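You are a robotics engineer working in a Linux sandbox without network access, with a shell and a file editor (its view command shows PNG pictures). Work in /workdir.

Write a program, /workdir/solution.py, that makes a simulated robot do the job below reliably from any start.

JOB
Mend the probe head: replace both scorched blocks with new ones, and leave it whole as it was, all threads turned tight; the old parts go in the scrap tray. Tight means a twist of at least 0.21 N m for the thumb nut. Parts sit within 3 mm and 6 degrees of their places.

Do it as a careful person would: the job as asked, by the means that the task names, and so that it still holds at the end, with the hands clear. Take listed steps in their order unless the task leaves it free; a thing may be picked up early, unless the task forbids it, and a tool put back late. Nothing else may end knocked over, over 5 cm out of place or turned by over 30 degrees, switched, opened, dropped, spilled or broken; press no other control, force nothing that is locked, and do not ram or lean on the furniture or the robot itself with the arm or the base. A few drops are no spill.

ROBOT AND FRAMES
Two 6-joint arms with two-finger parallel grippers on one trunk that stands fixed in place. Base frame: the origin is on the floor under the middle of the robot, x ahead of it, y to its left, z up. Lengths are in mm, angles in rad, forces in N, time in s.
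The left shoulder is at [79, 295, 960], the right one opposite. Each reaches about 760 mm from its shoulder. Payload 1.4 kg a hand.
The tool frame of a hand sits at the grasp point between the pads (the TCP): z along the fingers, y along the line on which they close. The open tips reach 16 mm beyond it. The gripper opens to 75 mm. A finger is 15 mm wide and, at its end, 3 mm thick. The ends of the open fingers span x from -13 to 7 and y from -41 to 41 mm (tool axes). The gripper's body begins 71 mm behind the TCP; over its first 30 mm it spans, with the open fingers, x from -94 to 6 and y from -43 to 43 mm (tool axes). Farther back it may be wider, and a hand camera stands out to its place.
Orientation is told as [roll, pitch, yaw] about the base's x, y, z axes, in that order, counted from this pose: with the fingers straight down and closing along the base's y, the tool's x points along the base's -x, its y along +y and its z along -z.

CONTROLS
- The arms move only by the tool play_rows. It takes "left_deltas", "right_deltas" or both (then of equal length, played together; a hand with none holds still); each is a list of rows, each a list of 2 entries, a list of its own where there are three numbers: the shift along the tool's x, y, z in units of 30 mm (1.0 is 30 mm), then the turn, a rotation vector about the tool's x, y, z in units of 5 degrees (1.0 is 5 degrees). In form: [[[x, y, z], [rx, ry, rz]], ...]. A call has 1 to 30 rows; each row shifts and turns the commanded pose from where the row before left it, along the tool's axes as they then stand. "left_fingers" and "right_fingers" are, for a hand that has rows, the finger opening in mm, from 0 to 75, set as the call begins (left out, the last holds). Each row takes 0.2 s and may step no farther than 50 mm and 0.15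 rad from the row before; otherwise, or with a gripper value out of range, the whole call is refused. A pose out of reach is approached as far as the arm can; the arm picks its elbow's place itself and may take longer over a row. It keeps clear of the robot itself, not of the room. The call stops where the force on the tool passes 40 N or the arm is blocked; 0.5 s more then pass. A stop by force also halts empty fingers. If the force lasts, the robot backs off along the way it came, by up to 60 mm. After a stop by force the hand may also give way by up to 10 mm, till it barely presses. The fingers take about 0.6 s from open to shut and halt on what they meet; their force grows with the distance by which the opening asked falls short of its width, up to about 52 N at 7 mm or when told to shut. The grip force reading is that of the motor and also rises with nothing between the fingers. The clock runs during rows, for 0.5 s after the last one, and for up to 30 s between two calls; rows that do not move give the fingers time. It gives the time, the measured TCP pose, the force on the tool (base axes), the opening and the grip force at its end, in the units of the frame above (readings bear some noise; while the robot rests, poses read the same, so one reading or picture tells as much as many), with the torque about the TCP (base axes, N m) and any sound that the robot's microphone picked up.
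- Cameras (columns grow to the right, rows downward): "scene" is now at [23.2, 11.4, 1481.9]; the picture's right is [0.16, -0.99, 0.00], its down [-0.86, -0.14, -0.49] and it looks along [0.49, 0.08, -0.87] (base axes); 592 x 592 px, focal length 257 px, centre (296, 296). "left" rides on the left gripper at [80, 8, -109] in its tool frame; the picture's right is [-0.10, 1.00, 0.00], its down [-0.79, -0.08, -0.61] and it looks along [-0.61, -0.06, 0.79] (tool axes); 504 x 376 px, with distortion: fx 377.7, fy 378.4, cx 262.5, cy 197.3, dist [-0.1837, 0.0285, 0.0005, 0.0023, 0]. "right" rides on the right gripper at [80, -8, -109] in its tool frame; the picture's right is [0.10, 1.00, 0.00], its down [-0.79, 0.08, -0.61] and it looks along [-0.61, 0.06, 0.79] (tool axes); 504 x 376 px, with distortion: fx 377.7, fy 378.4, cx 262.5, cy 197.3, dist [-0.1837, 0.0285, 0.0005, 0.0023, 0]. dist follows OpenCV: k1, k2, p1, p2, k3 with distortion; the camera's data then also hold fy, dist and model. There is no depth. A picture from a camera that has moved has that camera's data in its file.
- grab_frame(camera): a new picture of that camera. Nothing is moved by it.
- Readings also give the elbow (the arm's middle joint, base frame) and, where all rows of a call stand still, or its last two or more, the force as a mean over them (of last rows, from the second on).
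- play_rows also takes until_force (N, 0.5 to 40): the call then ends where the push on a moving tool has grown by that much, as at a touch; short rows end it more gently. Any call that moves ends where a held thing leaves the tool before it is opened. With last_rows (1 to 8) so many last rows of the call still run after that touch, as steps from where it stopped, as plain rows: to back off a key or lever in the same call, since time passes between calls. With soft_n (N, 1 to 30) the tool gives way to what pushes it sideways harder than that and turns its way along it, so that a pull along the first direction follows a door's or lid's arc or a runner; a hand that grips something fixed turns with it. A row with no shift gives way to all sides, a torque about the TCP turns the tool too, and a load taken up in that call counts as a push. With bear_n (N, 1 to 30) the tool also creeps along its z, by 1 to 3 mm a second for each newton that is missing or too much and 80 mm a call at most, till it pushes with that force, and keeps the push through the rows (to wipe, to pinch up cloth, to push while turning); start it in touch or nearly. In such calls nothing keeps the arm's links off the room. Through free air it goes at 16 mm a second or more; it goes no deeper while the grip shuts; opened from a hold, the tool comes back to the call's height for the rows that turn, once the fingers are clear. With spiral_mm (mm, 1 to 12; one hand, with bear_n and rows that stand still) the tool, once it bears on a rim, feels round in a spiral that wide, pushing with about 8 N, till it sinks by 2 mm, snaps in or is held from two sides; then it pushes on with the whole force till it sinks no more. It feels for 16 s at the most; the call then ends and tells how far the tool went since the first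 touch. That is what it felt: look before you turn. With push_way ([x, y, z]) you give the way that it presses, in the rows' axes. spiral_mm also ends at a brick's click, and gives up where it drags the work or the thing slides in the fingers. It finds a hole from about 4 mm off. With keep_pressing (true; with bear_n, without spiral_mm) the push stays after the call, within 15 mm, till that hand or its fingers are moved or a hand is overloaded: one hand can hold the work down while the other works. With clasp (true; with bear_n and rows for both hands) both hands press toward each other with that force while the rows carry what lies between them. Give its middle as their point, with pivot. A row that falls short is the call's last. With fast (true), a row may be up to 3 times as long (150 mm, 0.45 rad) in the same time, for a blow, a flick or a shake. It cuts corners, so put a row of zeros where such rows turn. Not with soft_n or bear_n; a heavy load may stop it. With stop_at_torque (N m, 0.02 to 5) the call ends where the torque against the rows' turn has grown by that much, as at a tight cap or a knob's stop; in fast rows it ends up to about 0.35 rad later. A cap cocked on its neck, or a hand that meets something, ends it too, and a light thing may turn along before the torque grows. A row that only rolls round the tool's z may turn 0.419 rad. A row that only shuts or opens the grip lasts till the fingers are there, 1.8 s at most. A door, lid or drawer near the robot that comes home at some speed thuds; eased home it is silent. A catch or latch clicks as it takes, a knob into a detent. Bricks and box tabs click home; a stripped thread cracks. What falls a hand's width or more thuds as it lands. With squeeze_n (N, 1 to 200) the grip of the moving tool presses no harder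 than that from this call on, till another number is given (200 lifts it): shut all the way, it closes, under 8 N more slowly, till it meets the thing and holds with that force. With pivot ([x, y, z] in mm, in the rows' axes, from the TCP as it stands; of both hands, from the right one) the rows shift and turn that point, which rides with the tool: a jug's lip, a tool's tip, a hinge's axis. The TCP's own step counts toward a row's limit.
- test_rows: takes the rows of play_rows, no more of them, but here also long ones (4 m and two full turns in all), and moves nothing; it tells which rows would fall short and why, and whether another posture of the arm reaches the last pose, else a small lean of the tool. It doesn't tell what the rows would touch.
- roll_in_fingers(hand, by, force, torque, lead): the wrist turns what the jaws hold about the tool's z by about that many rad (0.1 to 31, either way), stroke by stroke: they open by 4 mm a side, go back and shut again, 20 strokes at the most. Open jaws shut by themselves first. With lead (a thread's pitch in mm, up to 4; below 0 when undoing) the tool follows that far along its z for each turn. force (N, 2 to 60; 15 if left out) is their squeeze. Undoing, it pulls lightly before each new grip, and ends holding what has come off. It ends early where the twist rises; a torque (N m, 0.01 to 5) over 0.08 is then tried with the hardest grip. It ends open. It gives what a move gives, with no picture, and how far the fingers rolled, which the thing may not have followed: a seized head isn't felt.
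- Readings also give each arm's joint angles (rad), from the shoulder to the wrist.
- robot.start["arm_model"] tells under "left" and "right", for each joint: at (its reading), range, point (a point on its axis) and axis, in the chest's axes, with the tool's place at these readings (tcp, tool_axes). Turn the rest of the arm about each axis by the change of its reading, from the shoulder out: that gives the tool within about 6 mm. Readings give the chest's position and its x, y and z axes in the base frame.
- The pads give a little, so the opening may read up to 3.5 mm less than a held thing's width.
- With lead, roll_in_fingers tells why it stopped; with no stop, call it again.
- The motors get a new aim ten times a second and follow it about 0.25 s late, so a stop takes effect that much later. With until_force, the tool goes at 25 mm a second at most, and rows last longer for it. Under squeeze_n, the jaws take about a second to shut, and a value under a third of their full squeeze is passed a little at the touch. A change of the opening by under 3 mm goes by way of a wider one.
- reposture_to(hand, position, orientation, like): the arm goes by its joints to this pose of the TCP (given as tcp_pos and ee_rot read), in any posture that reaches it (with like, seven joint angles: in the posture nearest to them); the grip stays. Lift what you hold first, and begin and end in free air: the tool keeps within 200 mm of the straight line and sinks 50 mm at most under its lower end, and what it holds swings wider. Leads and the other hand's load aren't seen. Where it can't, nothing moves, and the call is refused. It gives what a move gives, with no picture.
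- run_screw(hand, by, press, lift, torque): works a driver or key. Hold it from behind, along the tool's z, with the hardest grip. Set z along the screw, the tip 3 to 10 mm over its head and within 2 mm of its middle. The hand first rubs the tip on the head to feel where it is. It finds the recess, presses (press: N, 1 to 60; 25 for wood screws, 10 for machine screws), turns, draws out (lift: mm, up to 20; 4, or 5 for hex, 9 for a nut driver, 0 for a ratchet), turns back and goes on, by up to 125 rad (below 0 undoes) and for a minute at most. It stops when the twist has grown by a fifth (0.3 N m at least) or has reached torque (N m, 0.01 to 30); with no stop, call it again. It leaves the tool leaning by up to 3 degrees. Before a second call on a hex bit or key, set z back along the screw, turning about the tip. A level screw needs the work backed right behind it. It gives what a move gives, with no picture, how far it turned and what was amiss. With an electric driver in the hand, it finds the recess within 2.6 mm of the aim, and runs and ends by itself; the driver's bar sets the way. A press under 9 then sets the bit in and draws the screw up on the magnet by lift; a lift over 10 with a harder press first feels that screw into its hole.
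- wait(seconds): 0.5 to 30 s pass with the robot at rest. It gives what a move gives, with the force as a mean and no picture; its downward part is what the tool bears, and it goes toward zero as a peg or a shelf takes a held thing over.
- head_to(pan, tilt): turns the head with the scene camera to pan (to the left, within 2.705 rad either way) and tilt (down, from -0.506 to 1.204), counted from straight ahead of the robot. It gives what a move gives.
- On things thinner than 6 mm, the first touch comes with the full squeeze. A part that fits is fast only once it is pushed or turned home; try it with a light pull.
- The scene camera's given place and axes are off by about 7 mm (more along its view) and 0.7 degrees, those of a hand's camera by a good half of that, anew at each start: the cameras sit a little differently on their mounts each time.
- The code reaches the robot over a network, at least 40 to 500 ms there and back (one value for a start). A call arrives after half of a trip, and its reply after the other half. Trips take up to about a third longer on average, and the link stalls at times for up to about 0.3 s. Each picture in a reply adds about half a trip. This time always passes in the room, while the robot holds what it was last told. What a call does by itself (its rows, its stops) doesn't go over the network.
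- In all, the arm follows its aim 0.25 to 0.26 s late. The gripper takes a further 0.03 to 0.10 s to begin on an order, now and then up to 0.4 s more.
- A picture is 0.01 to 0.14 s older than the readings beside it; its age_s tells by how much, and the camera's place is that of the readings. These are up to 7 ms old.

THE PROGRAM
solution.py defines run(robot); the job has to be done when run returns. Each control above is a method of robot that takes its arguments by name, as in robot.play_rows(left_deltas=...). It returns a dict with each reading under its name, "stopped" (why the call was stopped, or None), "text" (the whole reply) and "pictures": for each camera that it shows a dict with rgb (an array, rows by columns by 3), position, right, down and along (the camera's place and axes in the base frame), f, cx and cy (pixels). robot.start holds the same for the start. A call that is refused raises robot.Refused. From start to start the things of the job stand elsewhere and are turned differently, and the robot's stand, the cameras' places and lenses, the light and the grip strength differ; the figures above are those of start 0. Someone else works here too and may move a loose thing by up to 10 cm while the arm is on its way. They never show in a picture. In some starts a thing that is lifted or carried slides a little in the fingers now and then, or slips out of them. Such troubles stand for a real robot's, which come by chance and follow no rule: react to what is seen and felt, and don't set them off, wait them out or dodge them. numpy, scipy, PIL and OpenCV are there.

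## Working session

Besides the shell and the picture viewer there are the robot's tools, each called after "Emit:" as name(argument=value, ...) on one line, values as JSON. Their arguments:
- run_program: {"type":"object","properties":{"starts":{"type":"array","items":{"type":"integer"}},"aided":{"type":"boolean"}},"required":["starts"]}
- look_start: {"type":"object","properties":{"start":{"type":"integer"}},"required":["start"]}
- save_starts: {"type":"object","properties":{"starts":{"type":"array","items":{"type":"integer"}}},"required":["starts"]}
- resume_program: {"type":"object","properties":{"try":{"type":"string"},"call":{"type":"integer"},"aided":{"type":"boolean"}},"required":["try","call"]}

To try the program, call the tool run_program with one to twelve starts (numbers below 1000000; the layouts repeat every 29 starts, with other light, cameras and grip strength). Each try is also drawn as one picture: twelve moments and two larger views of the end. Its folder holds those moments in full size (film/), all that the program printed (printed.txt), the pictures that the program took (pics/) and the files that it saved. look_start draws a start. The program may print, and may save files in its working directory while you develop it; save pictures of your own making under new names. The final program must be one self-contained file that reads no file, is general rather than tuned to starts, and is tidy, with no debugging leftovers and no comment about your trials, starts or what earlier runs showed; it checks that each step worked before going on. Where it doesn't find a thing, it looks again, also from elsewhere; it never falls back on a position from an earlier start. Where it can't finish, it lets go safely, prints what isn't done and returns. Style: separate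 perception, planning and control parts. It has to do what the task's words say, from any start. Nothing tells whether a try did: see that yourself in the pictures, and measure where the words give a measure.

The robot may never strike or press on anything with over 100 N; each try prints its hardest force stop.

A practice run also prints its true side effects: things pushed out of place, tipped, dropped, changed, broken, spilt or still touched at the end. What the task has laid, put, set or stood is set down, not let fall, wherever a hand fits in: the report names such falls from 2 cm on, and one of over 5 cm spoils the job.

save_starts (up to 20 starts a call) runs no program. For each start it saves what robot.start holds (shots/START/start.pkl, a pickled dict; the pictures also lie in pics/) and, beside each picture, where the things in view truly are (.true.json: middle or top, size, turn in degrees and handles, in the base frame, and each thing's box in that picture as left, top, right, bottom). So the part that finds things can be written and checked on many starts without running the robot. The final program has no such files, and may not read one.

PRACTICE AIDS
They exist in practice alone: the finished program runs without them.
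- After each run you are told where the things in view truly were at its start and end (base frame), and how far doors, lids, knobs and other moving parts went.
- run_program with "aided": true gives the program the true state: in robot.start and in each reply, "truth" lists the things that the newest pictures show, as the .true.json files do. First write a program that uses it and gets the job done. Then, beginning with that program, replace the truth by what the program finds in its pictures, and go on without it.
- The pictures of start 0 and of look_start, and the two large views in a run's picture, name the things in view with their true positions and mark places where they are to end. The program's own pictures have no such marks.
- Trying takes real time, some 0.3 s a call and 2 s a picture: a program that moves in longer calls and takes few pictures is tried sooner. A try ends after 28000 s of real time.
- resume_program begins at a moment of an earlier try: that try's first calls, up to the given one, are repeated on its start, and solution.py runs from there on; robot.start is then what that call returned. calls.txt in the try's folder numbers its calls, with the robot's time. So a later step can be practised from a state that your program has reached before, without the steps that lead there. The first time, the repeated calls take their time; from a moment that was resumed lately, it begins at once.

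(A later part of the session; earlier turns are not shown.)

```bash
cd /workdir; cat src/f_planning.py src/g_grasps.py
```

```text
# =============================================================================
# Planning, part 2: what stands where, and which poses and ways are free
# =============================================================================

MOUNT = Shape().box(300, 810, 850, 897, x=3)
PARK_RADIUS, PARK_HEIGHT, PARK_SWING = 150.0, 990.0, 14 * DEG
TILTS = np.array([0, 10, 20, 28, 35, 41, 46, -12, -24, -34, -42]) * DEG
LEAST_ROOM, LEAST_GAP, TRAVEL_GAP = 0.05, 0.7, 12.0
# How far a way rises and how far it is drawn toward the shoulder, in the order of preference.
DETOURS = sorted(itertools.product((0, 15, 30, 50, 80, 120, 160, 200), (0, 60, 130, 220, 320)),
                 key=lambda detour: detour[0] + 0.3 * detour[1])


class Part:
    """A loose part. Its state: "fitted" in the head, "loose", "held", "lost" or "scrapped"."""

    def __init__(self, name, kind, place, seat=None):
        self.name, self.kind, self.place, self.seat = name, kind, place, seat
        self.state = "loose" if seat is None else "fitted"
        self.secure = seat is not None

    @property
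    def form(self):
        return FORMS[self.kind]


class Scene:
    """Everything that is known about the bench."""

    def __init__(self, head):
        self.head, self.leaflet, self.trays, self.parts, self.bench = head, None, {}, [], BenchMap()
        self.kept_free = Shape()

    def seat(self, x, height):
        return self.head @ pose([x, 0, height])

    def those(self, kind, *states):
        return [part for part in self.parts if part.kind == kind and (not states or part.state in states)]

    def tray_at(self, point):
        """The colour of the tray that a point lies in, or None."""
        return next((colour for colour, place in self.trays.items() if within(point, place, TRAY_SIZES[colour])), None)

    def floor_at(self, point):
        """How high above the bench a thing stands at this point."""
        if self.those("plate", "fitted") and within(point, self.head, PLATE_SIZE):
            return NUT_SEAT
        return BASE_TOP if within(point, self.head, BASE_SIZE) else TRAY_FLOOR if self.tray_at(point) else 0.0

    def standing(self, place):
        """The pose of a thing that stands upright at this place."""
        return upright([*place[:2, 3], BENCH_Z + self.floor_at(place[:3, 3])], yaw_of(place))

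    def move_tray(self, colour, place):
        """Gives a tray a new pose. If that is far from the old one, what stood in it has gone along."""
        old = self.trays[colour]
        place = upright([*place[:2, 3], BENCH_Z], yaw_of(old) + wrap(yaw_of(place) - yaw_of(old), math.pi))
        for part in self.parts:
            if self.tray_at(part.place[:3, 3]) == colour and not near_each_other(old, place, 12):
                part.place = place @ inverse(old) @ part.place
        self.trays[colour] = place

    def obstacles(self, without=None):
        shape = Shape().add(BASE, self.head, only_hiding=True)
        for x in STUD_X:
            shape.add(STUD, self.seat(x, 0), only_hiding=True)
        for colour, place in self.trays.items():
            shape.add(TRAYS[colour], place, only_hiding=True)
        if self.leaflet is not None:
            shape.add(LEAFLET, self.leaflet, only_hiding=True)
        for part in self.parts:
            if part is not without and part.state not in ("held", "lost"):
                shape.add(part.form.shape, part.place, only_hiding=True)
        return shape

    def landmark(self, without=None):
        """The head with what is fitted to it, in its own frame."""
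        shape, to_head = Shape().add(BASE), inverse(self.head)
        fitted = [part for part in self.parts if part.state == "fitted"]
        for part in fitted:
            shape.add(part.form.shape, to_head @ part.place, only_hiding=part is without or not part.secure)
        for x in STUD_X:
            shape.add(STUD, pose([x, 0, 0]))
        for seat in self.empty_sockets():
            shape.add(SOCKET, to_head @ shifted(seat, -UP * BLOCK_SEAT))
        return shape

    def empty_sockets(self):
        taken = [part.place[:3, 3] for part in self.parts if part.state == "fitted"]
        seats = [self.seat(x, BLOCK_SEAT) for x in SOCKET_X]
        return [seat for seat in seats if all(np.linalg.norm(point - seat[:3, 3]) > 10 for point in taken)]

    def free_spots(self, length, width, yaws, near):
        """Poses on the bare bench for a thing of this size, the nearest and roomiest first."""
        u, v, yaw = (grid.ravel() for grid in np.meshgrid(np.arange(-300, 301, 15), np.arange(-240, 241, 12), yaws))
        places = self.head @ planar(np.column_stack([u, v, 0 * u]), yaw)
        spine = np.outer(np.linspace(-0.5, 0.5, 1 + round(length / width) * 2) * (length - width), [1, 0, 0])
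        points = rotate(places[:, None, :3, :3], spine) + places[:, None, :3, 3]
        room = self.bench.room(points).min(axis=1) - width / 2
        places, points, room = places[room > 8], points[room > 8], room[room > 8]
        solids = self.obstacles().solids + self.kept_free.solids
        room = np.minimum(room, clearance(solids, points + UP * 2, width / 2))
        costs = np.linalg.norm(places[:, :2, 3] - near[:2], axis=1) / 150 + np.maximum(36 - room, 0) / 10
        return ranked(places[room > 8], costs[room > 8])

    def bench_spots(self, part):
        """Poses on the bare bench for a part, near its seat or else near the head."""
        near = (self.head if part.seat is None else part.seat)[:3, 3]
        if part.kind == "plate":
            return self.free_spots(*PLATE_SIZE[:2], np.array([0, 15, -15, 35, -35, 60, -60, 90, -90]) * DEG, near)
        return self.free_spots(36, 36, np.arange(0, 360, 30) * DEG, near)

    def scrap_spots(self):
        """Poses for a block on the floor of the scrap tray, the roomiest first."""
        x, y, yaw = (grid.ravel() for grid in np.meshgrid(np.arange(-24, 25, 12), np.arange(-42, 43, 14),
                                                          np.arange(0, 360, 30) * DEG))
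        places = self.trays["red"] @ planar(np.column_stack([x, y, 0 * x + TRAY_FLOOR]), yaw)
        room = self.scrap_room(places)
        return ranked(places[room > 24], np.maximum(38 - room[room > 24], 0) / 12)

    def scrap_room(self, places):
        """How far poses are inside the scrap tray's walls, and from what stands in it."""
        inside = np.abs(apply(inverse(self.trays["red"]), places[..., :3, 3])[..., :2])
        room = (np.array(TRAY_SIZES["red"][:2]) / 2 - TRAY_WALL - inside).min(axis=-1)
        for part in self.parts:
            if part.state in ("loose", "scrapped"):
                room = np.minimum(room, np.linalg.norm(places[..., :2, 3] - part.place[:2, 3], axis=-1) - 19)
        return room


def within(point, place, size):
    return bool((np.abs(apply(inverse(place), point)[:2]) < np.array(size[:2]) / 2).all())


def ranked(places, costs):
    order = np.argsort(costs)
    return places[order], costs[order]


def clearance(solids, points, radii):
    """For each row of balls, their least distance from the convex solids."""
    points = np.asarray(points, np.float32)
    least = np.full(points.shape[:-2], 60.0)
    if points.size:
        flat = points.reshape(-1, 3)
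        middle, half = (flat.max(axis=0) + flat.min(axis=0)) / 2, np.ptp(flat, axis=0) / 2
        for normals, offsets in solids:
            if (normals @ middle - np.abs(normals) @ half - offsets).max() - np.max(radii) < 60:
                gaps = (normals.astype(np.float32) @ flat.T - offsets.astype(np.float32)[:, None]).max(axis=0)
                least = np.minimum(least, (gaps.reshape(points.shape[:-1]) - radii).min(axis=-1))
    return least


def hand_balls(opening):
    """Balls (x, y, z, radius) that fill out the hand, in the tool's frame. The large ones include a margin."""
    levels = ((17.5, -6, 3), (12, -11, 4), (5, -17, 5), (-2, -23, 6.3), (-10, -30, 7.6), (-28, -45, 15), (-50, -60, 25))
    fingers = [[5.5 + share * (back - 5.5), way * (opening / 2 + out * thickness * (1 - 0.6 * share)), z, 0]
               for z, back, thickness in levels for share in (0, 0.5, 1) for out in (0, 1) for way in (-1, 1)]
    body = [[x, y, -86, 21] for x in (-80, -45, -10) for y in (-30, 0, 30)]
    rest = [[86, 0, -116, 31], [40, 0, -125, 22], [-44, 0, -135, 45], [-44, 0, -185, 45], [-44, 0, -240, 58]]
    return np.array(fingers + body + rest, float)


def park_pose(model, swing=PARK_SWING):
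    """High and near its own shoulder, swung outward a little."""
    yaw = math.copysign(1, model.linkage.shoulder[1]) * swing
    return hand_pose([*model.linkage.shoulder[:2] + PARK_RADIUS * np.array([math.cos(yaw), math.sin(yaw)]),
                      PARK_HEIGHT], yaw)


def sweep(model, start, end):
    """The way by the joints, kept to an even slope."""
    ends = model.aim(np.array([start, end]))[1]
    shares = np.linspace(0, 1, 2 + int(np.abs(ends[1] - ends[0]) @ [40, 25, 25, 15, 15, 9]))[1:]
    tools = model.true_pose(ends[0] + np.outer(shares, ends[1] - ends[0]))
    level = tools.copy()
    level[:, 2, 3] = start[2, 3] + shares * (end[2, 3] - start[2, 3])
    return level if model.aim(level, 2)[2].min() > 0.02 else tools


class Space:
    """The room that one arm has, with the other one parked. The part is the one that it grips or is to grip."""

    def __init__(self, model, scene, opening, part=None, hold=None):
        self.model, self.balls = model, hand_balls(opening)
        parked = Shape().box(300, 190, PARK_HEIGHT - 25, 1400, 190, -1.12 * model.linkage.shoulder[1])
        self.solids = scene.obstacles(part).solids + MOUNT.solids + parked.solids + [(UP[None], np.array([BENCH_Z]))]
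        self.load = None if part is None or hold is None else apply(hold, part.form.corners)

    def gaps(self, tools, loaded=False):
        balls = self.balls
        if loaded and self.load is not None:
            balls = np.vstack([balls, np.column_stack([self.load, np.zeros(len(self.load))])])
        points = balls[:, :3] @ np.swapaxes(tools[:, :3, :3], 1, 2) + tools[:, None, :3, 3]
        return clearance(self.solids, points, balls[:, 3])

    def costs(self, tools, rise=25.0):
        """How awkward each pose is; endless where the hand can't be there, or can't rise from there."""
        room = self.model.linkage.solve(tools)[1]
        near = np.flatnonzero(room > -0.6)
        costs = np.full(len(tools), np.inf)
        if len(near):
            room = np.minimum(*(self.model.aim(shifted(tools[near], UP * up), 2)[2] for up in (0, rise)))
            near, room = near[room > LEAST_ROOM], room[room > LEAST_ROOM]
            gaps = self.gaps(tools[near])
            gaps = np.minimum(gaps, self.gaps(shifted(tools[near], UP * rise)))
            tilt = np.arccos(np.clip(-tools[near, 2, 2], -1, 1))
            costs[near] = np.where(gaps > LEAST_GAP, 2 * tilt ** 2 + 6 * np.maximum(0.25 - room, 0)
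                                   + 0.15 * np.maximum(5 - gaps, 0), np.inf)
        return costs

    def route(self, start, goal):
        """Poses on a free way: up, across and down, as low as it can be. None if there is none."""
        ends = np.array([start, goal])
        needs = np.minimum(self.gaps(ends, True), TRAVEL_GAP) - 1.5
        direct = straight(start, goal, 8)
        if near_each_other(start, goal, 45) and self.gaps(direct, True).min() > needs.min():
            return direct
        outward = (ends[:, :3, 3] - self.model.linkage.shoulder) * [1, 1, 0]
        best, best_spare = None, -6.0
        for rise, pull in DETOURS:
            raised = shifted(ends, np.maximum(ends[:, 2, 3].min() + rise - ends[:, 2, 3], 0)[:, None] * UP)
            pulls = np.clip(np.linalg.norm(outward, axis=1) - 240, 0, pull)
            first, last = turning = shifted(raised, -unit(outward) * pulls[:, None])
            if (pull and pulls.max() < 0.5 * pull) or self.model.aim(turning, 2)[2].min() < 0.02:
                continue
            out, back = polyline(start, raised[0], first), polyline(last, raised[1], goal)
            across = sweep(self.model, first, last)
            spare = min(self.gaps(across, True).min() - (TRAVEL_GAP - 1.5), self.gaps(out, True).min() - needs[0],
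                        self.gaps(back, True).min() - needs[1])
            way = np.concatenate([out, across, back])
            if spare > best_spare and self.model.aim(way[3:], 2)[2].min() > 0:
                best, best_spare = way, spare
            if best_spare >= 0:
                break
        return best


def polyline(*corners):
    return np.concatenate([straight(start, end, 12) for start, end in zip(corners, corners[1:])])


def near_each_other(a, b, distance=25.0):
    change = difference(a, b)
    return np.linalg.norm(change[:3]) < distance and np.linalg.norm(change[3:]) < 10 * DEG


def on_bench(place):
    return upright([*place[:2, 3], BENCH_Z], yaw_of(place))


def squared(hold):
    """A part's pose in the tool's frame once the closing fingers have turned its nearest face square to them."""
    axis = hold[:3, np.abs(hold[1, :3]).argmax()]
    spin = np.cross(axis * np.sign(axis[1]), [0, 1, 0])
    return pose(hold[:3, 3], turn(unit(spin) * math.asin(min(1.0, np.linalg.norm(spin)))) @ hold[:3, :3])
# =============================================================================
# Planning, part 3: grips, strokes and places to look from
# =============================================================================

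TIP_CORNERS = np.array([[5.5, 0, 17.5], [-4, 0, 17.5], [-8.5, 0, 14.8]])
STROKE_OPENING = 41.0


def grip_pose(point, yaw, tilt):
    """The hand with its pads over a point, and the lowest corner of its tips as high as that point."""
    axes = hand_pose(np.zeros(3), yaw, tilt)[..., :3, :3]
    lowest = (axes[..., 2, :] @ TIP_CORNERS.T).min(axis=-1)
    return poses(point - rotate(axes, PAD) * [1, 1, 0] - lowest[..., None] * UP, axes)


class Grip:
    """A pose of one hand round a part: the width that it will hold, and how far it opens on the way there."""

    def __init__(self, side, tool, width, opening, cost, skew=0.0):
        self.side, self.tool, self.width, self.opening, self.cost, self.skew = side, tool, width, opening, cost, skew
        self.target = None


def grip_choices(part):
    """Each way to take hold of a part as it lies: the point for the tips, the yaws, the width and a cost."""
    form, place = part.form, part.place
    middle = apply(place, form.middle)
    underside = middle[2] - np.abs(place[2, :3]) @ form.size / 2
    for lift, extra in zip(form.tip_heights, (0, 0.4)):
        point = np.r_[middle[:2], underside + lift]
        if part.kind == "nut" and lean_of(place) < 0.5:
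            yield point, np.arange(0, 360, 15) * DEG, form.size[0], 0.0, extra
            continue
        for axis in form.grip_axes:
            if abs(place[2, axis]) > 0.4:
                continue
            yaw, width = math.atan2(place[1, axis], place[0, axis]), form.size[axis]
            for skew in ((0, 12, 24, 36, 45) if part.kind == "new" and part.state == "loose" else (0,)):
                yaws = yaw + np.unique(np.add.outer([-90, 90], [-skew, skew])) * DEG
                yield point, yaws, width, skew * DEG, extra + skew / 10


def grips(model, scene, part, tilts=TILTS):
    """The grips that one arm can take on a part, the best first."""
    found = []
    for point, yaws, width, skew, extra in grip_choices(part):
        tools = grip_pose(point, *(grid.ravel() for grid in np.meshgrid(yaws, tilts)))
        for play, narrow in ((12.0, 0.0), (6.0, 0.7)):
            opening = width + play + 20 * math.sin(skew)
            costs = Space(model, scene, opening, part).costs(tools) + extra + narrow
            found += [Grip(model.side, tool, width, opening, cost, skew)
                      for tool, cost in zip(tools[np.isfinite(costs)], costs[np.isfinite(costs)])]
            tools = tools[~np.isfinite(costs)]
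    return sorted(found, key=lambda grip: grip.cost)


def best_target(model, scene, part, hold, width, targets):
    """The best of the targets (poses and their costs) for a held part, with its cost; None if none will do."""
    places, costs = targets
    space = Space(model, scene, width + 8, part)
    for first in range(0, len(places), 400):
        batch = slice(first, first + 400)
        totals = space.costs(places[batch] @ inverse(hold)) + costs[batch]
        if np.isfinite(totals).any():
            return places[batch][totals.argmin()], totals.min()
    return None, np.inf


def best_hop(models, scene, part, targets, effort=None, straight_only=False, tilts=TILTS):
    """The best grip that takes a part to one of the targets, or None. Effort: a further cost for each grip."""
    choices = [(grip.cost + (effort(grip) if effort else 0), grip, model) for model in models
               for grip in grips(model, scene, part, tilts) if not (straight_only and grip.skew)]
    best, best_cost = None, np.inf
    for cost, grip, model in sorted(choices, key=lambda choice: choice[0])[:60]:
        if cost + targets[1].min(initial=np.inf) > best_cost - 0.2:
            break
        hold = inverse(grip.tool) @ part.place
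        grip.target, extra = best_target(model, scene, part, hold, grip.width, targets)
        if cost + extra < best_cost:
            best, best_cost = grip, cost + extra
    return best


def relay_spots(models, scene, part, targets, tilts):
    """Spots on the bench from which an arm can take a part on to one of the targets."""
    places, costs = (values[:3000] for values in scene.bench_spots(part))
    for target in targets[0][::max(1, len(targets[0]) // 12)]:
        arrived = Part(part.name, part.kind, target, target)
        choices = [(grip, model) for model in models for grip in grips(model, scene, arrived, tilts)]
        if choices and len(places):
            grip, model = min(choices, key=lambda choice: choice[0].cost)
            space, tool = Space(model, scene, grip.opening + 10, part), inverse(target) @ grip.tool
            turns = (0,) if part.kind == "plate" else (0, math.pi)
            costs = costs + np.min([space.costs(places @ upright([0, 0, 0], yaw) @ tool) for yaw in turns], axis=0)
            return ranked(places[np.isfinite(costs)], costs[np.isfinite(costs)])
    return places[:0], costs[:0]


class Strokes:
    """How one arm turns a nut: with this tilt, between two yaws."""

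    def __init__(self, side, tilt, low, high):
        self.side, self.tilt, self.low, self.high = side, tilt, low, high

    def tool(self, nut_bottom, yaw):
        return grip_pose(nut_bottom + UP * FORMS["nut"].tip_heights[0], yaw, self.tilt)

    def yaw(self, tool):
        middle = (self.low + self.high) / 2
        return middle + wrap(math.atan2(-tool[0, 1], tool[1, 1]) - middle)


def plan_strokes(models, scene, nut):
    """The arm and tilt that give the longest strokes on a nut's stud, or None."""
    best, best_score = None, -np.inf
    for model in models:
        space = Space(model, scene, STROKE_OPENING, nut)
        toward = nut.seat[:3, 3] - model.linkage.shoulder
        yaws = math.atan2(toward[1], toward[0]) + np.arange(-135, 136, 3) * DEG
        for tilt in np.arange(0, 41, 5) * DEG:
            costs = space.costs(Strokes(model.side, tilt, 0, 0).tool(nut.seat[:3, 3], yaws), 30)
            for steps in (60, 50, 40, 30, 20):
                worst = np.lib.stride_tricks.sliding_window_view(costs, steps + 1).max(axis=1)
                score = 2 * math.log(steps) - worst.min() - 0.6 * tilt
                if score > best_score:
                    first = worst.argmin()
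                    best, best_score = Strokes(model.side, tilt, yaws[first], yaws[first + steps]), score
    return best


def viewpoints(model, scene, point, distance):
    """Poses from which the hand's camera sees a point above the fingers, and their costs."""
    eye, sight = np.array([80.0, 0.0, -109.0]), unit(np.array([-0.45, 0.0, 0.89]))
    yaws, tilts = (grid.ravel() for grid in np.meshgrid(np.arange(0, 360, 15), [-25, -12, 0, 12, 24, 36]))
    axes = hand_pose(np.zeros(3), yaws * DEG, tilts * DEG)[:, :3, :3]
    tools = poses(point - axes @ (eye + sight * distance), axes)
    space = Space(model, scene, FULL_OPENING)
    costs = space.costs(tools, 0) + 4 * (1 + (axes @ sight)[:, 2]) + np.maximum(45 - space.gaps(tools), 0) / 15
    screen = Shape().add(MOUNT)
    if scene.leaflet is not None:
        screen.add(LEAFLET, scene.leaflet, only_hiding=True)
    hidden = [screen.hides(apply(tool, eye), point[None])[0] for tool in tools]
    return tools, np.where(hidden, np.inf, costs)


def standoff(tool, distance):
    """The pose from which the hand looks at what it is about to grip."""
    return shifted(tool, unit(UP - 0.6 * tool[:3, 2]) * distance)
```

```bash
cd /workdir; cat src/h_arm.py src/i_looking.py
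```

```text
# =============================================================================
# Control, part 1: moving one arm and keeping track of where its hand truly is
# =============================================================================

ROW_SHIFT, ROW_TURN, ROWS_PER_CALL = 30.0, 5 * DEG, 30


class Trouble(Exception):
    """A step did not work out."""


class NoWay(Trouble):
    """No free way to a pose was found, and nothing has moved."""


class Link:
    """The robot, with its newest readings."""

    def __init__(self, robot):
        self.robot, self.readings = robot, robot.start
        self.balances = {camera: Picture(data).balance for camera, data in robot.start["pictures"].items()}

    def call(self, name, **arguments):
        try:
            reply = getattr(self.robot, name)(**arguments)
        except self.robot.Refused as refusal:
            raise Trouble(f"{name} was refused: {refusal}") from refusal
        if "left_tcp_pos" in reply:
            self.readings = reply
        return reply

    def picture(self, camera):
        """A picture, taken once the arms have stopped swaying."""
        self.call("wait", seconds=0.6)
        picture = Picture(self.call("grab_frame", camera=camera)["pictures"][camera], self.balances[camera])
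        self.balances[camera] = picture.balance
        return picture


class Arm:
    """One arm. Poses are true ones in the base frame, unless they are called read or commanded."""

    def __init__(self, link, side):
        self.link, self.side = link, side
        start = link.robot.start
        chest = pose(start["chest position"], Rotation.from_matrix(np.transpose(start["chest axes"])).as_matrix())
        self.model = ArmModel(side, Linkage(start["arm_model"][side], chest))
        self.command = self.read()
        self.tool_in_camera = inverse(Picture(start["pictures"][side]).given_pose) @ self.read()
        self.parked, self.calibrated = False, False
        self.load, self.hold, self.width = None, None, 0.0

    def reading(self, name):
        return np.array(self.link.readings[f"{self.side}_{name}"], float)

    def opening(self):
        return float(self.reading("gripper_width"))

    def read(self):
        axes = Rotation.from_euler("xyz", self.reading("ee_rot")).as_matrix() @ FINGERS_DOWN
        return pose(self.reading("tcp_pos"), axes)

    def joints(self):
        return self.model.linkage.solve(self.read())[0]

    def where(self):
        return corrected(self.read(), self.model.error(self.joints(), self.read()))

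    def camera(self):
        return self.where() @ inverse(self.tool_in_camera)

    def picture(self):
        """A picture with the fingers masked. Until the arm is calibrated, they show where the camera sits."""
        picture = self.link.picture(self.side)
        if not self.calibrated:
            fit = find_tool(picture, self.side, self.opening(), self.tool_in_camera)
            self.tool_in_camera = fit.place if fit.support > 0.5 else self.tool_in_camera
        hide_fingers(picture, self.side, self.opening(), self.tool_in_camera)
        return picture

    def locate(self, picture, shape, place, hint=None):
        """The hand's true pose from a picture of a shape whose place is known, and how sure that is; or None."""
        axes, guess = self.camera()[:3, :3].T, inverse(self.camera()) @ place
        best = None
        for widening in (1.5, 4.0):
            root = self.model.doubt(self.joints()) * widening
            shifts, turns = axes @ root[:3], axes @ root[3:]
            twists = np.vstack([shifts + np.cross(self.tool_in_camera[:3, 3], turns.T).T, turns])
            fits = [fit_shape(picture, shape, guess, twists)]
            if fits[0].support < 0.62 or np.abs(turns).max() > DEG:
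                fits.append(fit_shape(picture, shape, guess, twists, search_shape(picture, shape, guess, twists)))
            if hint is not None:
                fits.append(fit_shape(picture, shape, guess, twists, inverse(self.camera()) @ hint))
            fit = max(fits, key=lambda each: each.support)
            if fit.support > (0.45 if best is None else best[0] + 0.05) and fit.count > 25:
                scale = np.linalg.inv(root)
                best = (fit.support, place @ inverse(fit.place) @ self.tool_in_camera,
                        scale.T @ (fit.information - np.eye(6)) @ scale)
            if fit.support > 0.55 or fit.count < 10 or not self.calibrated:
                break
        return best and best[1:]

    def learn(self, tool, information):
        self.model.learn(self.joints(), self.read(), difference(tool, self.read()), information)

    def learn_height(self, change):
        self.learn(shifted(self.where(), UP * change), np.diag([0, 0, 0.5, 0, 0, 0]))

    def height(self):
        return self.where()[2, 3]

    def lag(self):
        """How far the command is ahead of the hand: a shift and a turn."""
        return difference(self.command, self.read())

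    def anchor(self):
        """In free air the command lies about the reading: draws the reckoned command a little toward that."""
        lag, creep = self.lag(), np.r_[[0.4] * 3, [0.08 * DEG] * 3]
        limits = np.r_[[5.0] * 3, [1.4 * DEG] * 3]
        self.command = corrected(self.read(), np.clip(lag - np.clip(0.25 * lag, -creep, creep), -limits, limits))

    def play(self, commands, fingers=None, **options):
        """Runs the commanded pose through the given ones. Gives the reason if that ended early, else None."""
        self.parked = False
        for first in range(0, len(commands), ROWS_PER_CALL):
            rows, reached = [], self.command
            for command in commands[first:first + ROWS_PER_CALL]:
                step = inverse(reached) @ command
                rows.append([(step[:3, 3] / ROW_SHIFT).tolist(), (turn_vector(step) / ROW_TURN).tolist()])
                reached = command
            arguments = {f"{self.side}_deltas": rows, **options}
            if fingers is not None:
                arguments[f"{self.side}_fingers"] = float(min(fingers, FULL_OPENING))
            reply = self.link.call("play_rows", **arguments)
            self.command = reached
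            if reply["stopped"] or "out of reach" in reply["text"]:
                self.command = self.read()
                return reply["stopped"] or "the pose is out of reach"
        return None

    def glide(self, commands, step=36.0, angle=0.14, pause=0, **options):
        """Runs smoothly through commanded poses, after some rows of rest for the fingers."""
        way = np.concatenate([self.command[None], straight(self.command, commands[0], 10), commands[1:]])
        return self.play([self.command] * pause + list(paced(self.model.linkage, way, step, angle)), **options)

    def follow(self, way, **options):
        return self.glide(self.model.aim(np.array(way))[0], **options)

    def move(self, target, step=24.0, **options):
        return self.follow([target], step=step, **options)

    def nudge(self, change, step=16.0, **options):
        """Moves the commanded pose by a shift and a turn, whatever the hand is doing."""
        return self.glide(corrected(self.command, np.r_[change, 0, 0, 0][:6])[None], step, **options)

    def settle(self, target, within=0.8, angle=0.7 * DEG, tries=5, height=None):
        """Leads the command on until the hand, which trails it, is at the target. Only for free air."""
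        for _ in range(tries):
            miss = difference(target, self.where())
            if (np.linalg.norm(miss[:2]) < within and abs(miss[2]) < (height or within)
                    and np.linalg.norm(miss[3:]) < angle):
                return True
            if self.nudge(miss * 0.9) or np.abs(self.lag()[:3]).max() > 9:
                return False
        return False

    def set_fingers(self, opening):
        return self.play([self.command], fingers=opening)

    def holds(self):
        return self.load is not None and self.opening() > 0.55 * self.width

    def load_place(self):
        return self.where() @ self.hold
# =============================================================================
# Control, part 2: going places and looking
# =============================================================================


class Looker:
    """The two arms and the head camera, with what they have found out about the bench."""

    def __init__(self, robot):
        self.link = Link(robot)
        self.arms = {side: Arm(self.link, side) for side in ("left", "right")}
        self.models = [arm.model for arm in self.arms.values()]
        self.scene = None

    def draw_in(self, arm, swing=PARK_SWING):
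        """Parks an arm before anything is known: straight back toward its shoulder, then round."""
        outward = arm.where()[:2, 3] - arm.model.linkage.shoulder[:2]
        now = math.atan2(outward[1], outward[0]) * math.copysign(1, arm.model.linkage.shoulder[1])
        back, parked = park_pose(arm.model, now), park_pose(arm.model, swing)
        way = np.concatenate([sweep(arm.model, arm.where(), back), sweep(arm.model, back, parked)])
        self.check(arm, arm.follow(way))
        arm.parked = swing == PARK_SWING

    def park(self, arm):
        if not arm.parked:
            self.go(arm, park_pose(arm.model))
            arm.parked = True

    def travel(self, arm, goal, fingers=None):
        for other in self.arms.values():
            if other is not arm:
                self.park(other)
        self.go(arm, goal, fingers)

    def go(self, arm, goal, fingers=None):
        space = Space(arm.model, self.scene, max(arm.opening(), fingers or 0), arm.load, arm.hold)
        way = space.route(arm.where(), goal)
        if way is None:
            raise NoWay(f"there is no free way for the {arm.side} hand")
        self.check(arm, arm.follow(way, step=26 if arm.load else 36, fingers=fingers))

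    def check(self, arm, stop=None):
        """Raises trouble if the load is gone or the last move was stopped."""
        if arm.load and not arm.holds():
            part, part.place, part.state = arm.load, arm.load_place(), "lost"
            arm.load = None
            raise Trouble(f"the {part.name} slipped out of the fingers")
        if stop:
            raise Trouble(f"the {arm.side} hand was stopped: {stop}")

    def overview(self, pan, tilt=1.0):
        """A view of the head camera, with the robot's own mount masked."""
        self.link.call("head_to", pan=float(pan), tilt=float(tilt))
        picture = self.link.picture("scene")
        view = View(picture, picture.given_pose)
        mask = np.zeros(picture.hidden.shape, np.uint8)
        cv2.fillPoly(mask, [view.pixels(ring(170, 830, 897) + [80, 0, 0])[0].astype(np.int32)], 1)
        picture.hidden = mask > 0
        return view

    def survey(self):
        """Finds the head, the trays, the leaflet and the bare bench, with the arms in two places if need be."""
        unread = []
        for swing, pan in ((PARK_SWING, 0.0), (-45 * DEG, 0.0), (-45 * DEG, -0.7), (-45 * DEG, 0.7),
                           (PARK_SWING, -0.7), (PARK_SWING, 0.7)):
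            for arm in self.arms.values():
                self.draw_in(arm, swing)
            unread.append(self.overview(pan))
            head = None if self.scene else find_head(unread[-1])
            if head is not None:
                self.scene = Scene(head)
            while self.scene and unread:
                self.read_overview(unread.pop())
            if self.scene and len(self.scene.trays) == 2 and self.scene.leaflet is not None:
                break
        for arm in self.arms.values():
            if not arm.parked:
                self.draw_in(arm)
        if self.scene is None or len(self.scene.trays) < 2:
            raise Trouble("the probe head or a tray is not to be seen")

    def read_overview(self, view):
        scene = self.scene
        scene.bench.add(view)
        for colour in sorted(TRAYS.keys() - scene.trays.keys()):
            fit = find_tray(view, colour, scene.head[:3, 3])
            if fit:
                scene.trays[colour] = on_bench(fit.place)
        if scene.leaflet is None:
            scene.leaflet = find_leaflet(view, scene.head)

    def look(self, arm, without=None, free=True):
        """A view of a hand's camera. Where it shows the head, a hand in free air learns its true pose by it."""
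        picture, scene = arm.picture(), self.scene
        self.check(arm)
        shape = scene.landmark(without)
        if arm.load:
            shape.add(arm.load.form.shape, inverse(scene.head) @ arm.load_place(), only_hiding=True)
        hint = None if arm.calibrated else find_head(View(picture, arm.camera()))
        found = arm.locate(picture, shape, scene.head, hint)
        if free:
            arm.anchor()
            if found:
                arm.learn(*found)
        tool = found[0] if found else arm.where()
        return View(picture, tool @ inverse(arm.tool_in_camera), tool, bool(found))

    def effort(self, side, tools):
        """A small cost for the way that a hand has to go."""
        arm = self.arms[side]
        joints = arm.model.linkage.solve(tools)[0]
        return 0.25 * np.abs(joints - arm.joints()).max(axis=-1) + 0.3 * arm.parked

    def view_pose(self, models, point, distance, unlike):
        """The best arm and pose from which to see a point, turned away from some earlier poses."""
        choices = []
        for model in models:
            tools, costs = viewpoints(model, self.scene, point, distance)
            for other in unlike:
                costs = costs + np.maximum(1.6 - np.linalg.norm(tools[:, :3, :3] - other[:3, :3], axis=(1, 2)), 0) * 2
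            costs = costs + self.effort(model.side, tools)
            choices.append((costs.min(), model.side, tools[costs.argmin()]))
        cost, side, tool = min(choices, key=lambda choice: choice[0])
        if not np.isfinite(cost):
            raise NoWay("no hand can get a view of that place")
        return self.arms[side], tool

    def calibrate(self, arm):
        """Lets a hand find itself by two pictures of the head, before it first goes near anything."""
        seen, fixes = [], 0
        while not arm.calibrated:
            if len(seen) == 5:
                raise Trouble(f"the {arm.side} camera does not find the head")
            point = self.scene.head[:3, 3] + UP * 30
            seen.append(self.view_pose([arm.model], point, 230 if fixes else 290, seen)[1])
            self.travel(arm, seen[-1], FULL_OPENING)
            fixes += self.look(arm).fixed
            arm.calibrated = fixes == 2

    def views_of(self, point, distance, count=3, without=None):
        """Goes and looks at a point from one side after another. Gives each view with its arm."""
        seen = []
        for _ in range(count):
            try:
                arm = self.view_pose(self.models, point, distance, seen)[0]
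                self.calibrate(arm)
                seen.append(self.view_pose([arm.model], point, distance, seen)[1])
                self.travel(arm, seen[-1], FULL_OPENING)
            except NoWay:
                continue
            yield arm, self.look(arm, without)

    def views_round(self, point, without=None):
        """Views of a point, and then of the places round it."""
        middle = np.r_[point[:2], BENCH_Z + 15]
        yield from self.views_of(middle, 260, 2, without)
        for offset in circle(120, sides=6):
            yield from self.views_of(middle + np.r_[offset, 0], 280, 1, without)

    def see_tray(self, colour, view):
        """Renews a tray's pose from a view. Tells whether the view shows it."""
        place = self.scene.trays[colour]
        fit = fit_tray(view, colour, place) or find_tray(view, colour, place[:3, 3])
        if fit:
            self.scene.move_tray(colour, fit.place)
        return bool(fit)

    def unknown_parts(self, kind, view, without=None):
        """Fits of the parts of a kind that a view shows, apart from those known to stand there."""
        scene = self.scene
        known = [part.place[:2, 3] for part in scene.those(kind, "fitted", "loose", "scrapped") if part is not without]
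        return [fit for fit in find_resting(view, FORMS[kind], scene.floor_at, scene.obstacles(without))
                if all(np.linalg.norm(fit.place[:2, 3] - point) > 15 for point in known)]

    def see_part(self, arm, part, view):
        """Renews the pose of a part that stands somewhere, also if it has been moved. Tells whether it is seen."""
        scene = self.scene
        if scene.tray_at(part.place[:3, 3]):
            self.see_tray(scene.tray_at(part.place[:3, 3]), view)
        guess = scene.standing(part.place)
        fit = fit_resting(view, part.form, guess, scene.obstacles(part)) or min(
            self.unknown_parts(part.kind, view, part), default=None,
            key=lambda each: np.linalg.norm(each.place[:2, 3] - guess[:2, 3]))
        if fit is None:
            return False
        yaw = yaw_of(guess) + wrap(yaw_of(fit.place) - yaw_of(guess), math.pi)
        part.place = scene.standing(upright(fit.place[:3, 3], yaw))
        part.state = "scrapped" if part.kind == "old" and scene.tray_at(part.place[:3, 3]) == "red" else "loose"
        arm.learn_height(float(np.clip(part.place[2, 3] - fit.place[2, 3], -6, 6)))
        return True

    def is_seated(self, part, view):
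        """Whether a view shows a part sitting in its seat."""
        fit = fit_resting(view, part.form, part.seat, self.scene.obstacles(part), 1.0, 2 * DEG)
        if fit is None or not view.fixed:
            return False
        miss = difference(fit.place, part.seat)
        return np.linalg.norm(miss[:2]) < 2.5 and abs(miss[2]) < 2.5 and abs(miss[5]) < 5 * DEG

    def search(self, part):
        """Looks for a part round the place where it last was."""
        for arm, view in self.views_round(part.place[:3, 3]):
            for colour in TRAYS:
                self.see_tray(colour, view)
            if part.seat is not None and part.kind != "old" and self.is_seated(part, view):
                part.place, part.state, part.secure = part.seat, "fitted", part.kind != "nut"
                return
            if self.see_part(arm, part, view):
                return
        raise Trouble(f"the {part.name} is not to be found")

    def search_tray(self, colour):
        if not any(self.see_tray(colour, view) for _, view in self.views_round(self.scene.trays[colour][:3, 3])):
            raise Trouble(f"the {colour} tray is not to be found")
```

```bash
cd /workdir; cat src/j_handling.py src/k_nuts.py
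```

```text
# =============================================================================
# Control, part 3: handling the parts
# Targets are given as functions that tell poses and their costs, since each look may change them.
# =============================================================================

FITTING_TILTS = TILTS[np.abs(TILTS) < 30 * DEG]


class Handler(Looker):
    """Picks parts up, puts them down, and fits them to the head."""

    def pick(self, part, targets, models=None, **limits):
        """Takes a part with a grip that suits one of the targets. Gives the arm, or None if there is no such grip."""
        looked = None
        for _ in range(7):
            grip = best_hop(models or self.models, self.scene, part, targets(),
                            lambda each: self.effort(each.side, each.tool), **limits)
            if grip is None:
                return None
            arm = self.arms[grip.side]
            if not arm.calibrated:
                self.calibrate(arm)
            elif looked and looked.side == grip.side and near_each_other(looked.tool, grip.tool):
                self.take(arm, part, grip)
                return arm
            else:
                self.travel(arm, standoff(grip.tool, 36), grip.opening)
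                self.make_sure_of(arm, part)
                looked = grip
        raise Trouble(f"no grip on the {part.name} could be settled on")

    def make_sure_of(self, arm, part):
        view = self.look(arm, part)
        if part.state == "fitted":
            if not view.fixed:
                raise Trouble("the camera does not find the head under the hand")
        elif not self.see_part(arm, part, view):
            part.state = "lost"
            raise Trouble(f"the {part.name} is no longer where it was")

    def take(self, arm, part, grip):
        """From just above a part: goes down round it, grips it and lifts it clear."""
        above = shifted(grip.tool, UP * (part.form.height - part.form.middle[2] + 4))
        self.check(arm, arm.move(above, fingers=grip.opening))
        arm.settle(above, 1.2, 1.0 * DEG, 2, 3.0)
        stop = arm.nudge(UP * (grip.tool[2, 3] - arm.height() - 0.5), 9, until_force=14)
        if stop or arm.height() > grip.tool[2, 3] + 4:
            raise Trouble(f"the fingers met something on their way down to the {part.name}")
        arm.settle(grip.tool, 1.5, 1.2 * DEG, 2, 0.7)
        arm.set_fingers(0)
        if not grip.width - 4.5 < arm.opening() < grip.width + 2.5:
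            found = arm.opening()
            arm.set_fingers(grip.opening)
            raise Trouble(f"the fingers closed to {found:.0f} mm, which is not the {part.name}")
        height = 24 if part.state == "fitted" else 18
        self.grasped(arm, part, grip.width)
        self.check(arm, arm.nudge(UP * height, 8))
        if arm.lag()[2] > 7:
            raise Trouble(f"the {part.name} does not come up")

    def grasped(self, arm, part, width):
        hold = inverse(arm.where()) @ part.place
        hold[1, 3] -= apply(hold, part.form.middle)[1]
        arm.load, arm.hold, arm.width = part, squared(hold), width
        part.state, part.secure = "held", False

    def fetch(self, part, targets, models=None, tilts=FITTING_TILTS):
        """Takes a part with a grip that suits one of the targets, by way of the bench if need be."""
        for _ in range(3):
            arm = self.pick(part, targets, models, straight_only=True, tilts=tilts)
            if arm:
                return arm
            spots = partial(relay_spots, models or self.models, self.scene, part, targets(), tilts)
            arm = self.pick(part, spots)
            if arm is None:
                break
            self.set_aside(arm, spots)
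        raise Trouble(f"no hand can take the {part.name} to its place")

    def look_with_load(self, arm, free=True):
        """A view that also renews how the held part sits in the fingers."""
        view = self.look(arm, free=free)
        hold = fit_held(view, arm.load.form, arm.hold)
        if hold is not None:
            arm.hold = hold
        return view

    def sink(self, arm, drop=0.0, limit=8):
        """Lowers the hand by a drop, and on in short steps until it no longer follows."""
        if drop > 0.5:
            self.check(arm, arm.nudge(-UP * drop, 8))
        for _ in range(limit):
            before = arm.height()
            self.check(arm, arm.nudge(-UP * 2.5))
            if before - arm.height() < 1.2:
                break

    def let_go(self, arm, state, place):
        part, arm.load = arm.load, None
        part.place, part.state = place, state
        arm.set_fingers(arm.opening() + 9)
        self.check(arm, arm.nudge(UP * 30, 12))

    def put_down(self, arm, targets, hover, is_free):
        """Sets the held part down on the best of the targets that a look shows to be free."""
        part, tried = arm.load, []
        for _ in range(8):
            places, costs = targets()
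            fresh = np.array([not any(near_each_other(place, other, 20) for other in tried) for place in places], bool)
            place = best_target(arm.model, self.scene, part, arm.hold, arm.width, (places[fresh], costs[fresh]))[0]
            if place is None:
                break
            tried.append(place)
            try:
                self.travel(arm, shifted(place, UP * hover) @ inverse(arm.hold))
            except NoWay:
                continue
            if is_free(self.look_with_load(arm), place):
                tool = place @ inverse(arm.hold)
                self.check(arm, arm.move(shifted(tool, UP * 7), 12))
                self.sink(arm, arm.height() - tool[2, 3], 4)
                return self.let_go(arm, "loose", self.scene.standing(arm.load_place()))
        raise Trouble(f"there is no place to set the {part.name} down")

    def set_aside(self, arm, spots=None):
        """Stands the held part on the bare bench."""
        form = arm.load.form

        def is_free(view, place):
            others = Shape().add(form.shape, arm.load_place()).add(self.scene.obstacles())
            return is_bare(view, apply(place, ring(*form.size[:2] + 10, 0, 6)), others)

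        self.put_down(arm, spots or partial(self.scene.bench_spots, arm.load), 18, is_free)

    def scrap(self, part):
        """Stands an old block in the scrap tray."""
        scene = self.scene

        def is_free(view, place):
            if not self.see_tray("red", view):
                self.set_aside(arm)
                self.search_tray("red")
                raise Trouble("the scrap tray was no longer where it had been")
            return scene.scrap_room(place) > 22 and np.isfinite(
                best_target(arm.model, scene, part, arm.hold, arm.width, (place[None], np.zeros(1)))[1])

        arm = self.fetch(part, scene.scrap_spots, tilts=TILTS)
        self.put_down(arm, scene.scrap_spots, TRAY_SIZES["red"][2] + 6, is_free)
        self.make_sure_of(arm, part)

    def align(self, arm, seat):
        """Holds the part just short of entering its seat, by what the camera shows of the part and of the head."""
        form = arm.load.form
        self.travel(arm, shifted(seat, UP * form.hover) @ inverse(arm.hold))
        for _ in range(4):
            if not self.look_with_load(arm).fixed:
                raise Trouble("the camera does not find the head under the hand")
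            tool = shifted(seat, UP * (form.rim + 3)) @ inverse(arm.hold)
            miss = difference(tool, arm.where())
            if np.linalg.norm(miss[:2]) < 0.6 and abs(miss[2]) < 2 and np.linalg.norm(miss[3:]) < 0.6 * DEG:
                break
            if miss[2] < -6:
                arm.settle(shifted(tool, -UP * miss[2]), 1.5, 1.0 * DEG, 2, 4.0)
                self.check(arm, arm.nudge(UP * (tool[2, 3] + 1 - arm.height()), 10))
            arm.settle(tool, 0.4, 0.35 * DEG, 6, 1.5)

    def circle_round(self, arm, radius, swing=0.0):
        """Leads the command out and back along a spiral, swinging it to and fro about the upright."""
        shares = np.linspace(0, 1, 25)[1:]
        angles, sizes = 6 * math.pi * shares, np.minimum(0.4 + 0.75 * shares, 4.2 * (1 - shares))
        changes = np.zeros((len(shares), 6))
        changes[:, 0], changes[:, 1] = radius * sizes * np.cos(angles), radius * sizes * np.sin(angles)
        changes[:, 5] = swing * sizes * np.sin(1.7 * angles)
        self.check(arm, arm.play(corrected(np.tile(arm.command, (len(changes), 1, 1)), changes)))

    def feel_in(self, arm, seat):
        """Lowers the aligned part onto its seat, feeling round where it catches. Tells whether it got there."""
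        form = arm.load.form
        self.sink(arm, arm.load_place()[2, 3] - seat[2, 3] - form.rim)
        for radius in (3.0, 5.0, 7.0):
            if arm.load_place()[2, 3] < seat[2, 3] + 2.5:
                break
            self.check(arm, arm.nudge(UP * 1.5))
            self.circle_round(arm, radius, radius * 8 / form.size[0] * DEG)
            self.sink(arm)
        self.check(arm, arm.nudge(-UP * 3))
        view = self.look_with_load(arm, free=False)
        return np.linalg.norm((view.tool @ arm.hold)[:3, 3] - seat[:3, 3]) < 3.0

    def fit(self, part, seats):
        """Puts a block or the plate on one of the seats."""
        targets = np.array(seats), np.zeros(len(seats))
        arm = self.fetch(part, lambda: targets)
        for _ in range(4):
            seat = best_target(arm.model, self.scene, part, arm.hold, arm.width, targets)[0]
            if seat is None:
                raise Trouble(f"the {part.name} sits too far askew in the fingers")
            self.align(arm, seat)
            if self.feel_in(arm, seat):
                part.seat = seat
                self.let_go(arm, "fitted", seat)
                return self.check_seat(arm, part)
            self.check(arm, arm.nudge(UP * (seat[2, 3] + part.form.hover - arm.load_place()[2, 3] - arm.lag()[2]), 8))
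        raise Trouble(f"the {part.name} does not go in")

    def check_seat(self, arm, part):
        """Looks at a part that has just been fitted, from elsewhere too if it doesn't seem to be in its seat."""
        further = (view for _, view in self.views_of(part.seat[:3, 3], 200, 2, part))
        part.secure = any(self.is_seated(part, view) for view in itertools.chain([self.look(arm, part)], further))
        if not part.secure:
            part.state = "lost"
            raise Trouble(f"the {part.name} is not in its seat")

    def come_clear(self, arm):
        """After trouble: lets go of what isn't a load, or of a load that is stuck, and rises."""
        if arm.load and not arm.holds():
            arm.load.place, arm.load.state, arm.load = arm.load_place(), "lost", None
        if not arm.load and arm.reading("grasp_force") > 10:
            arm.set_fingers(arm.opening() + 10)
        if Space(arm.model, self.scene, arm.opening(), arm.load, arm.hold).gaps(arm.where()[None], True)[0] < 15:
            stop = arm.nudge(UP * (25 - arm.lag()[2]), 8, until_force=25)
            if arm.load and (stop or arm.lag()[2] > 7):
                arm.nudge(-UP * arm.lag()[2])
                self.let_go(arm, "lost", arm.load_place())
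# =============================================================================
# Control, part 4: the thumb nuts
# =============================================================================

STROKE_GRIP, LEAD = 20.0, PITCH / (2 * math.pi)
SEATING_TORQUE, WANTED_TORQUE, LEAST_TORQUE = 0.15, 0.38, 0.29


class Fitter(Handler):
    """Turns the thumb nuts, stroke by stroke about their studs."""

    def ready_strokes(self, nut):
        strokes = plan_strokes(self.models, self.scene, nut)
        if strokes is None:
            raise Trouble(f"no hand can turn the {nut.name}")
        arm = self.arms[strokes.side]
        self.calibrate(arm)
        return arm, plan_strokes([arm.model], self.scene, nut) or strokes

    def swing(self, arm, strokes, bottom, start, end, fingers, offset=np.eye(4), **options):
        """Sets the fingers, then turns the hand about a nut from one yaw to another. Shut, they follow the thread."""
        turns = np.linspace(0, end - start, 2 + int(abs(end - start) / (3 * DEG)))[1:]
        rises = turns * LEAD * (fingers != STROKE_OPENING)
        way = strokes.tool(bottom + np.outer(rises, UP), start + turns) @ offset
        return arm.follow(way, angle=0.36, pause=1, fingers=fingers, fast=True, **options)

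    def stroke(self, arm, strokes, nut, start, end, **options):
        """Grips the nut and turns it. Tells whether the torque ended that."""
        stop = self.swing(arm, strokes, nut.place[:3, 3], start, end, STROKE_GRIP, **options)
        if arm.opening() < 24:
            raise Trouble(f"the fingers have lost the {nut.name}")
        self.check(arm, stop if stop and "torque" not in stop else None)
        self.set_rise(nut, nut.place[2, 3] - nut.seat[2, 3] + LEAD * (strokes.yaw(arm.where()) - start))
        return bool(stop)

    def swing_back(self, arm, strokes, nut, end):
        self.check(arm, self.swing(arm, strokes, nut.place[:3, 3], strokes.yaw(arm.where()), end, STROKE_OPENING))
        arm.anchor()

    @staticmethod
    def set_rise(nut, rise):
        nut.place = shifted(nut.seat, UP * np.clip(rise, 0, THREAD_TOP + 0.5 - NUT_SEAT))

    def see_nut(self, arm, nut):
        """Looks how far above its seat the nut is. Its reckoned height stands unless that is clearly another."""
        reckoned = nut.place[2, 3] - nut.seat[2, 3]
        rise = nut_rise(self.look(arm, nut), nut.seat, reckoned)
        if rise is not None and abs(rise - reckoned) > 1.6:
            self.set_rise(nut, rise)
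        return rise

    def straddle(self, arm, strokes, nut, yaws):
        """Looks at the nut from each of the yaws, and goes down round it at the last."""
        seen = False
        for yaw in yaws:
            self.travel(arm, standoff(strokes.tool(nut.place[:3, 3], yaw), 24), STROKE_OPENING)
            seen |= self.see_nut(arm, nut) is not None
        if not seen:
            nut.state = "lost"
            raise Trouble(f"the {nut.name} is not on its stud")
        tool = strokes.tool(nut.place[:3, 3], yaws[-1])
        self.check(arm, arm.move(shifted(tool, UP * 14), 16))
        arm.settle(shifted(tool, UP * 14), 2.0, 1.5 * DEG, 2, 4.0)
        self.check(arm, arm.nudge(UP * (tool[2, 3] - arm.height()), 9, until_force=14))

    def comes_up(self, arm):
        """Pulls lightly at the gripped nut. If it holds, the pull is taken back."""
        start, command = arm.height(), arm.command
        for pull, least in ((5.5 - min(0.0, arm.lag()[2] + 1), 1.3), (6.5, 5.5)):
            stop = arm.nudge(UP * pull, 8)
            if stop or arm.height() - start < least:
                arm.glide(command[None], 8)
                return False
        return True

    def unscrew(self, nut):
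        """Turns a nut off its stud and stands it on the bench."""
        arm, strokes = self.ready_strokes(nut)
        low, high = strokes.low, strokes.high
        self.straddle(arm, strokes, nut, (high, (low + high) / 2, low))
        nut.secure = False
        for count in range(1, math.ceil(13 * 2 * math.pi / (high - low))):
            self.stroke(arm, strokes, nut, low, high)
            if nut.place[2, 3] > self.scene.head[2, 3] + THREAD_TOP - 1.3 * PITCH:
                hold = inverse(arm.where()) @ nut.place
                if self.comes_up(arm):
                    nut.place = arm.where() @ hold
                    self.grasped(arm, nut, nut.form.size[0])
                    return self.set_aside(arm)
            self.swing_back(arm, strokes, nut, low)
            if count % 4 == 0:
                self.see_nut(arm, nut)
        raise Trouble(f"the {nut.name} does not come off")

    def screw_on(self, nut):
        """Puts a nut on its stud unless it is there already, runs it down and turns it tight."""
        arm, strokes = self.ready_strokes(nut)
        if nut.state == "fitted":
            self.straddle(arm, strokes, nut, (strokes.low, strokes.high))
        else:
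            self.put_on(arm, strokes, nut)
        self.run_down(arm, strokes, nut)
        self.tighten(arm, strokes, nut)

    def put_on(self, arm, strokes, nut):
        """Sets the nut on its stud and turns it by a stroke, until a light pull shows that the thread has caught."""
        stud, top = nut.seat[:3, 3], THREAD_TOP - NUT_SEAT
        seats = planar(stud, np.arange(0, 360, 15) * DEG)
        self.fetch(nut, lambda: (seats, np.zeros(len(seats))), [arm.model], [strokes.tilt])
        for radius in (2.5, 3.5, 5.0, 6.0, 7.0):
            first = strokes.tool(stud, strokes.high)
            seat = upright(stud, yaw_of(first @ arm.hold))
            self.align(arm, seat)
            self.sink(arm, arm.load_place()[2, 3] - seat[2, 3] - nut.form.rim, 2)
            self.circle_round(arm, radius)
            self.swing(arm, strokes, stud + UP * (top - 2.5), strokes.high, strokes.low, None,
                       inverse(first) @ seat @ inverse(arm.hold))
            self.check(arm)
            if not self.comes_up(arm):
                arm.load, nut.state = None, "fitted"
                self.set_rise(nut, top - LEAD * (strokes.high - strokes.low))
                return self.swing_back(arm, strokes, nut, strokes.high)
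        raise Trouble(f"the {nut.name} does not catch its thread")

    def run_down(self, arm, strokes, nut):
        for count in range(1, math.ceil(13 * 2 * math.pi / (strokes.high - strokes.low))):
            stopped = self.stroke(arm, strokes, nut, strokes.high, strokes.low, stop_at_torque=SEATING_TORQUE)
            self.swing_back(arm, strokes, nut, strokes.high)
            if stopped or count % 4 == 1:
                rise = self.see_nut(arm, nut)
                if stopped and (nut.place[2, 3] - nut.seat[2, 3] if rise is None else rise) < 1.6:
                    return self.set_rise(nut, 0)
        raise Trouble(f"the {nut.name} does not come down on the plate")

    def tighten(self, arm, strokes, nut):
        """Turns on in small steps until the twist, beyond what the open hand reads, is well over the one asked."""
        stud, twist = nut.seat[:3, 3], 0.0
        for attempt in range(6):
            yaw = strokes.high - (10 + 7 * attempt) * DEG
            self.swing_back(arm, strokes, nut, strokes.high)
            self.swing_back(arm, strokes, nut, yaw)
            idle = arm.reading("torque")[2]
            arm.set_fingers(0)
            for step in np.arange(1, 13) * 3 * DEG:
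                self.check(arm, arm.move(strokes.tool(stud, yaw - step)))
                twist = max(twist, arm.reading("torque")[2] - idle)
                if twist > WANTED_TORQUE:
                    break
            arm.set_fingers(STROKE_OPENING)
            if twist > (LEAST_TORQUE if attempt else WANTED_TORQUE):
                break
        self.check(arm, arm.nudge(UP * 26, 12))
        rise = self.see_nut(arm, nut)
        nut.secure = twist > LEAST_TORQUE and rise is not None and rise < 1.6
        if not nut.secure:
            raise Trouble(f"the {nut.name} is not down and tight")
```

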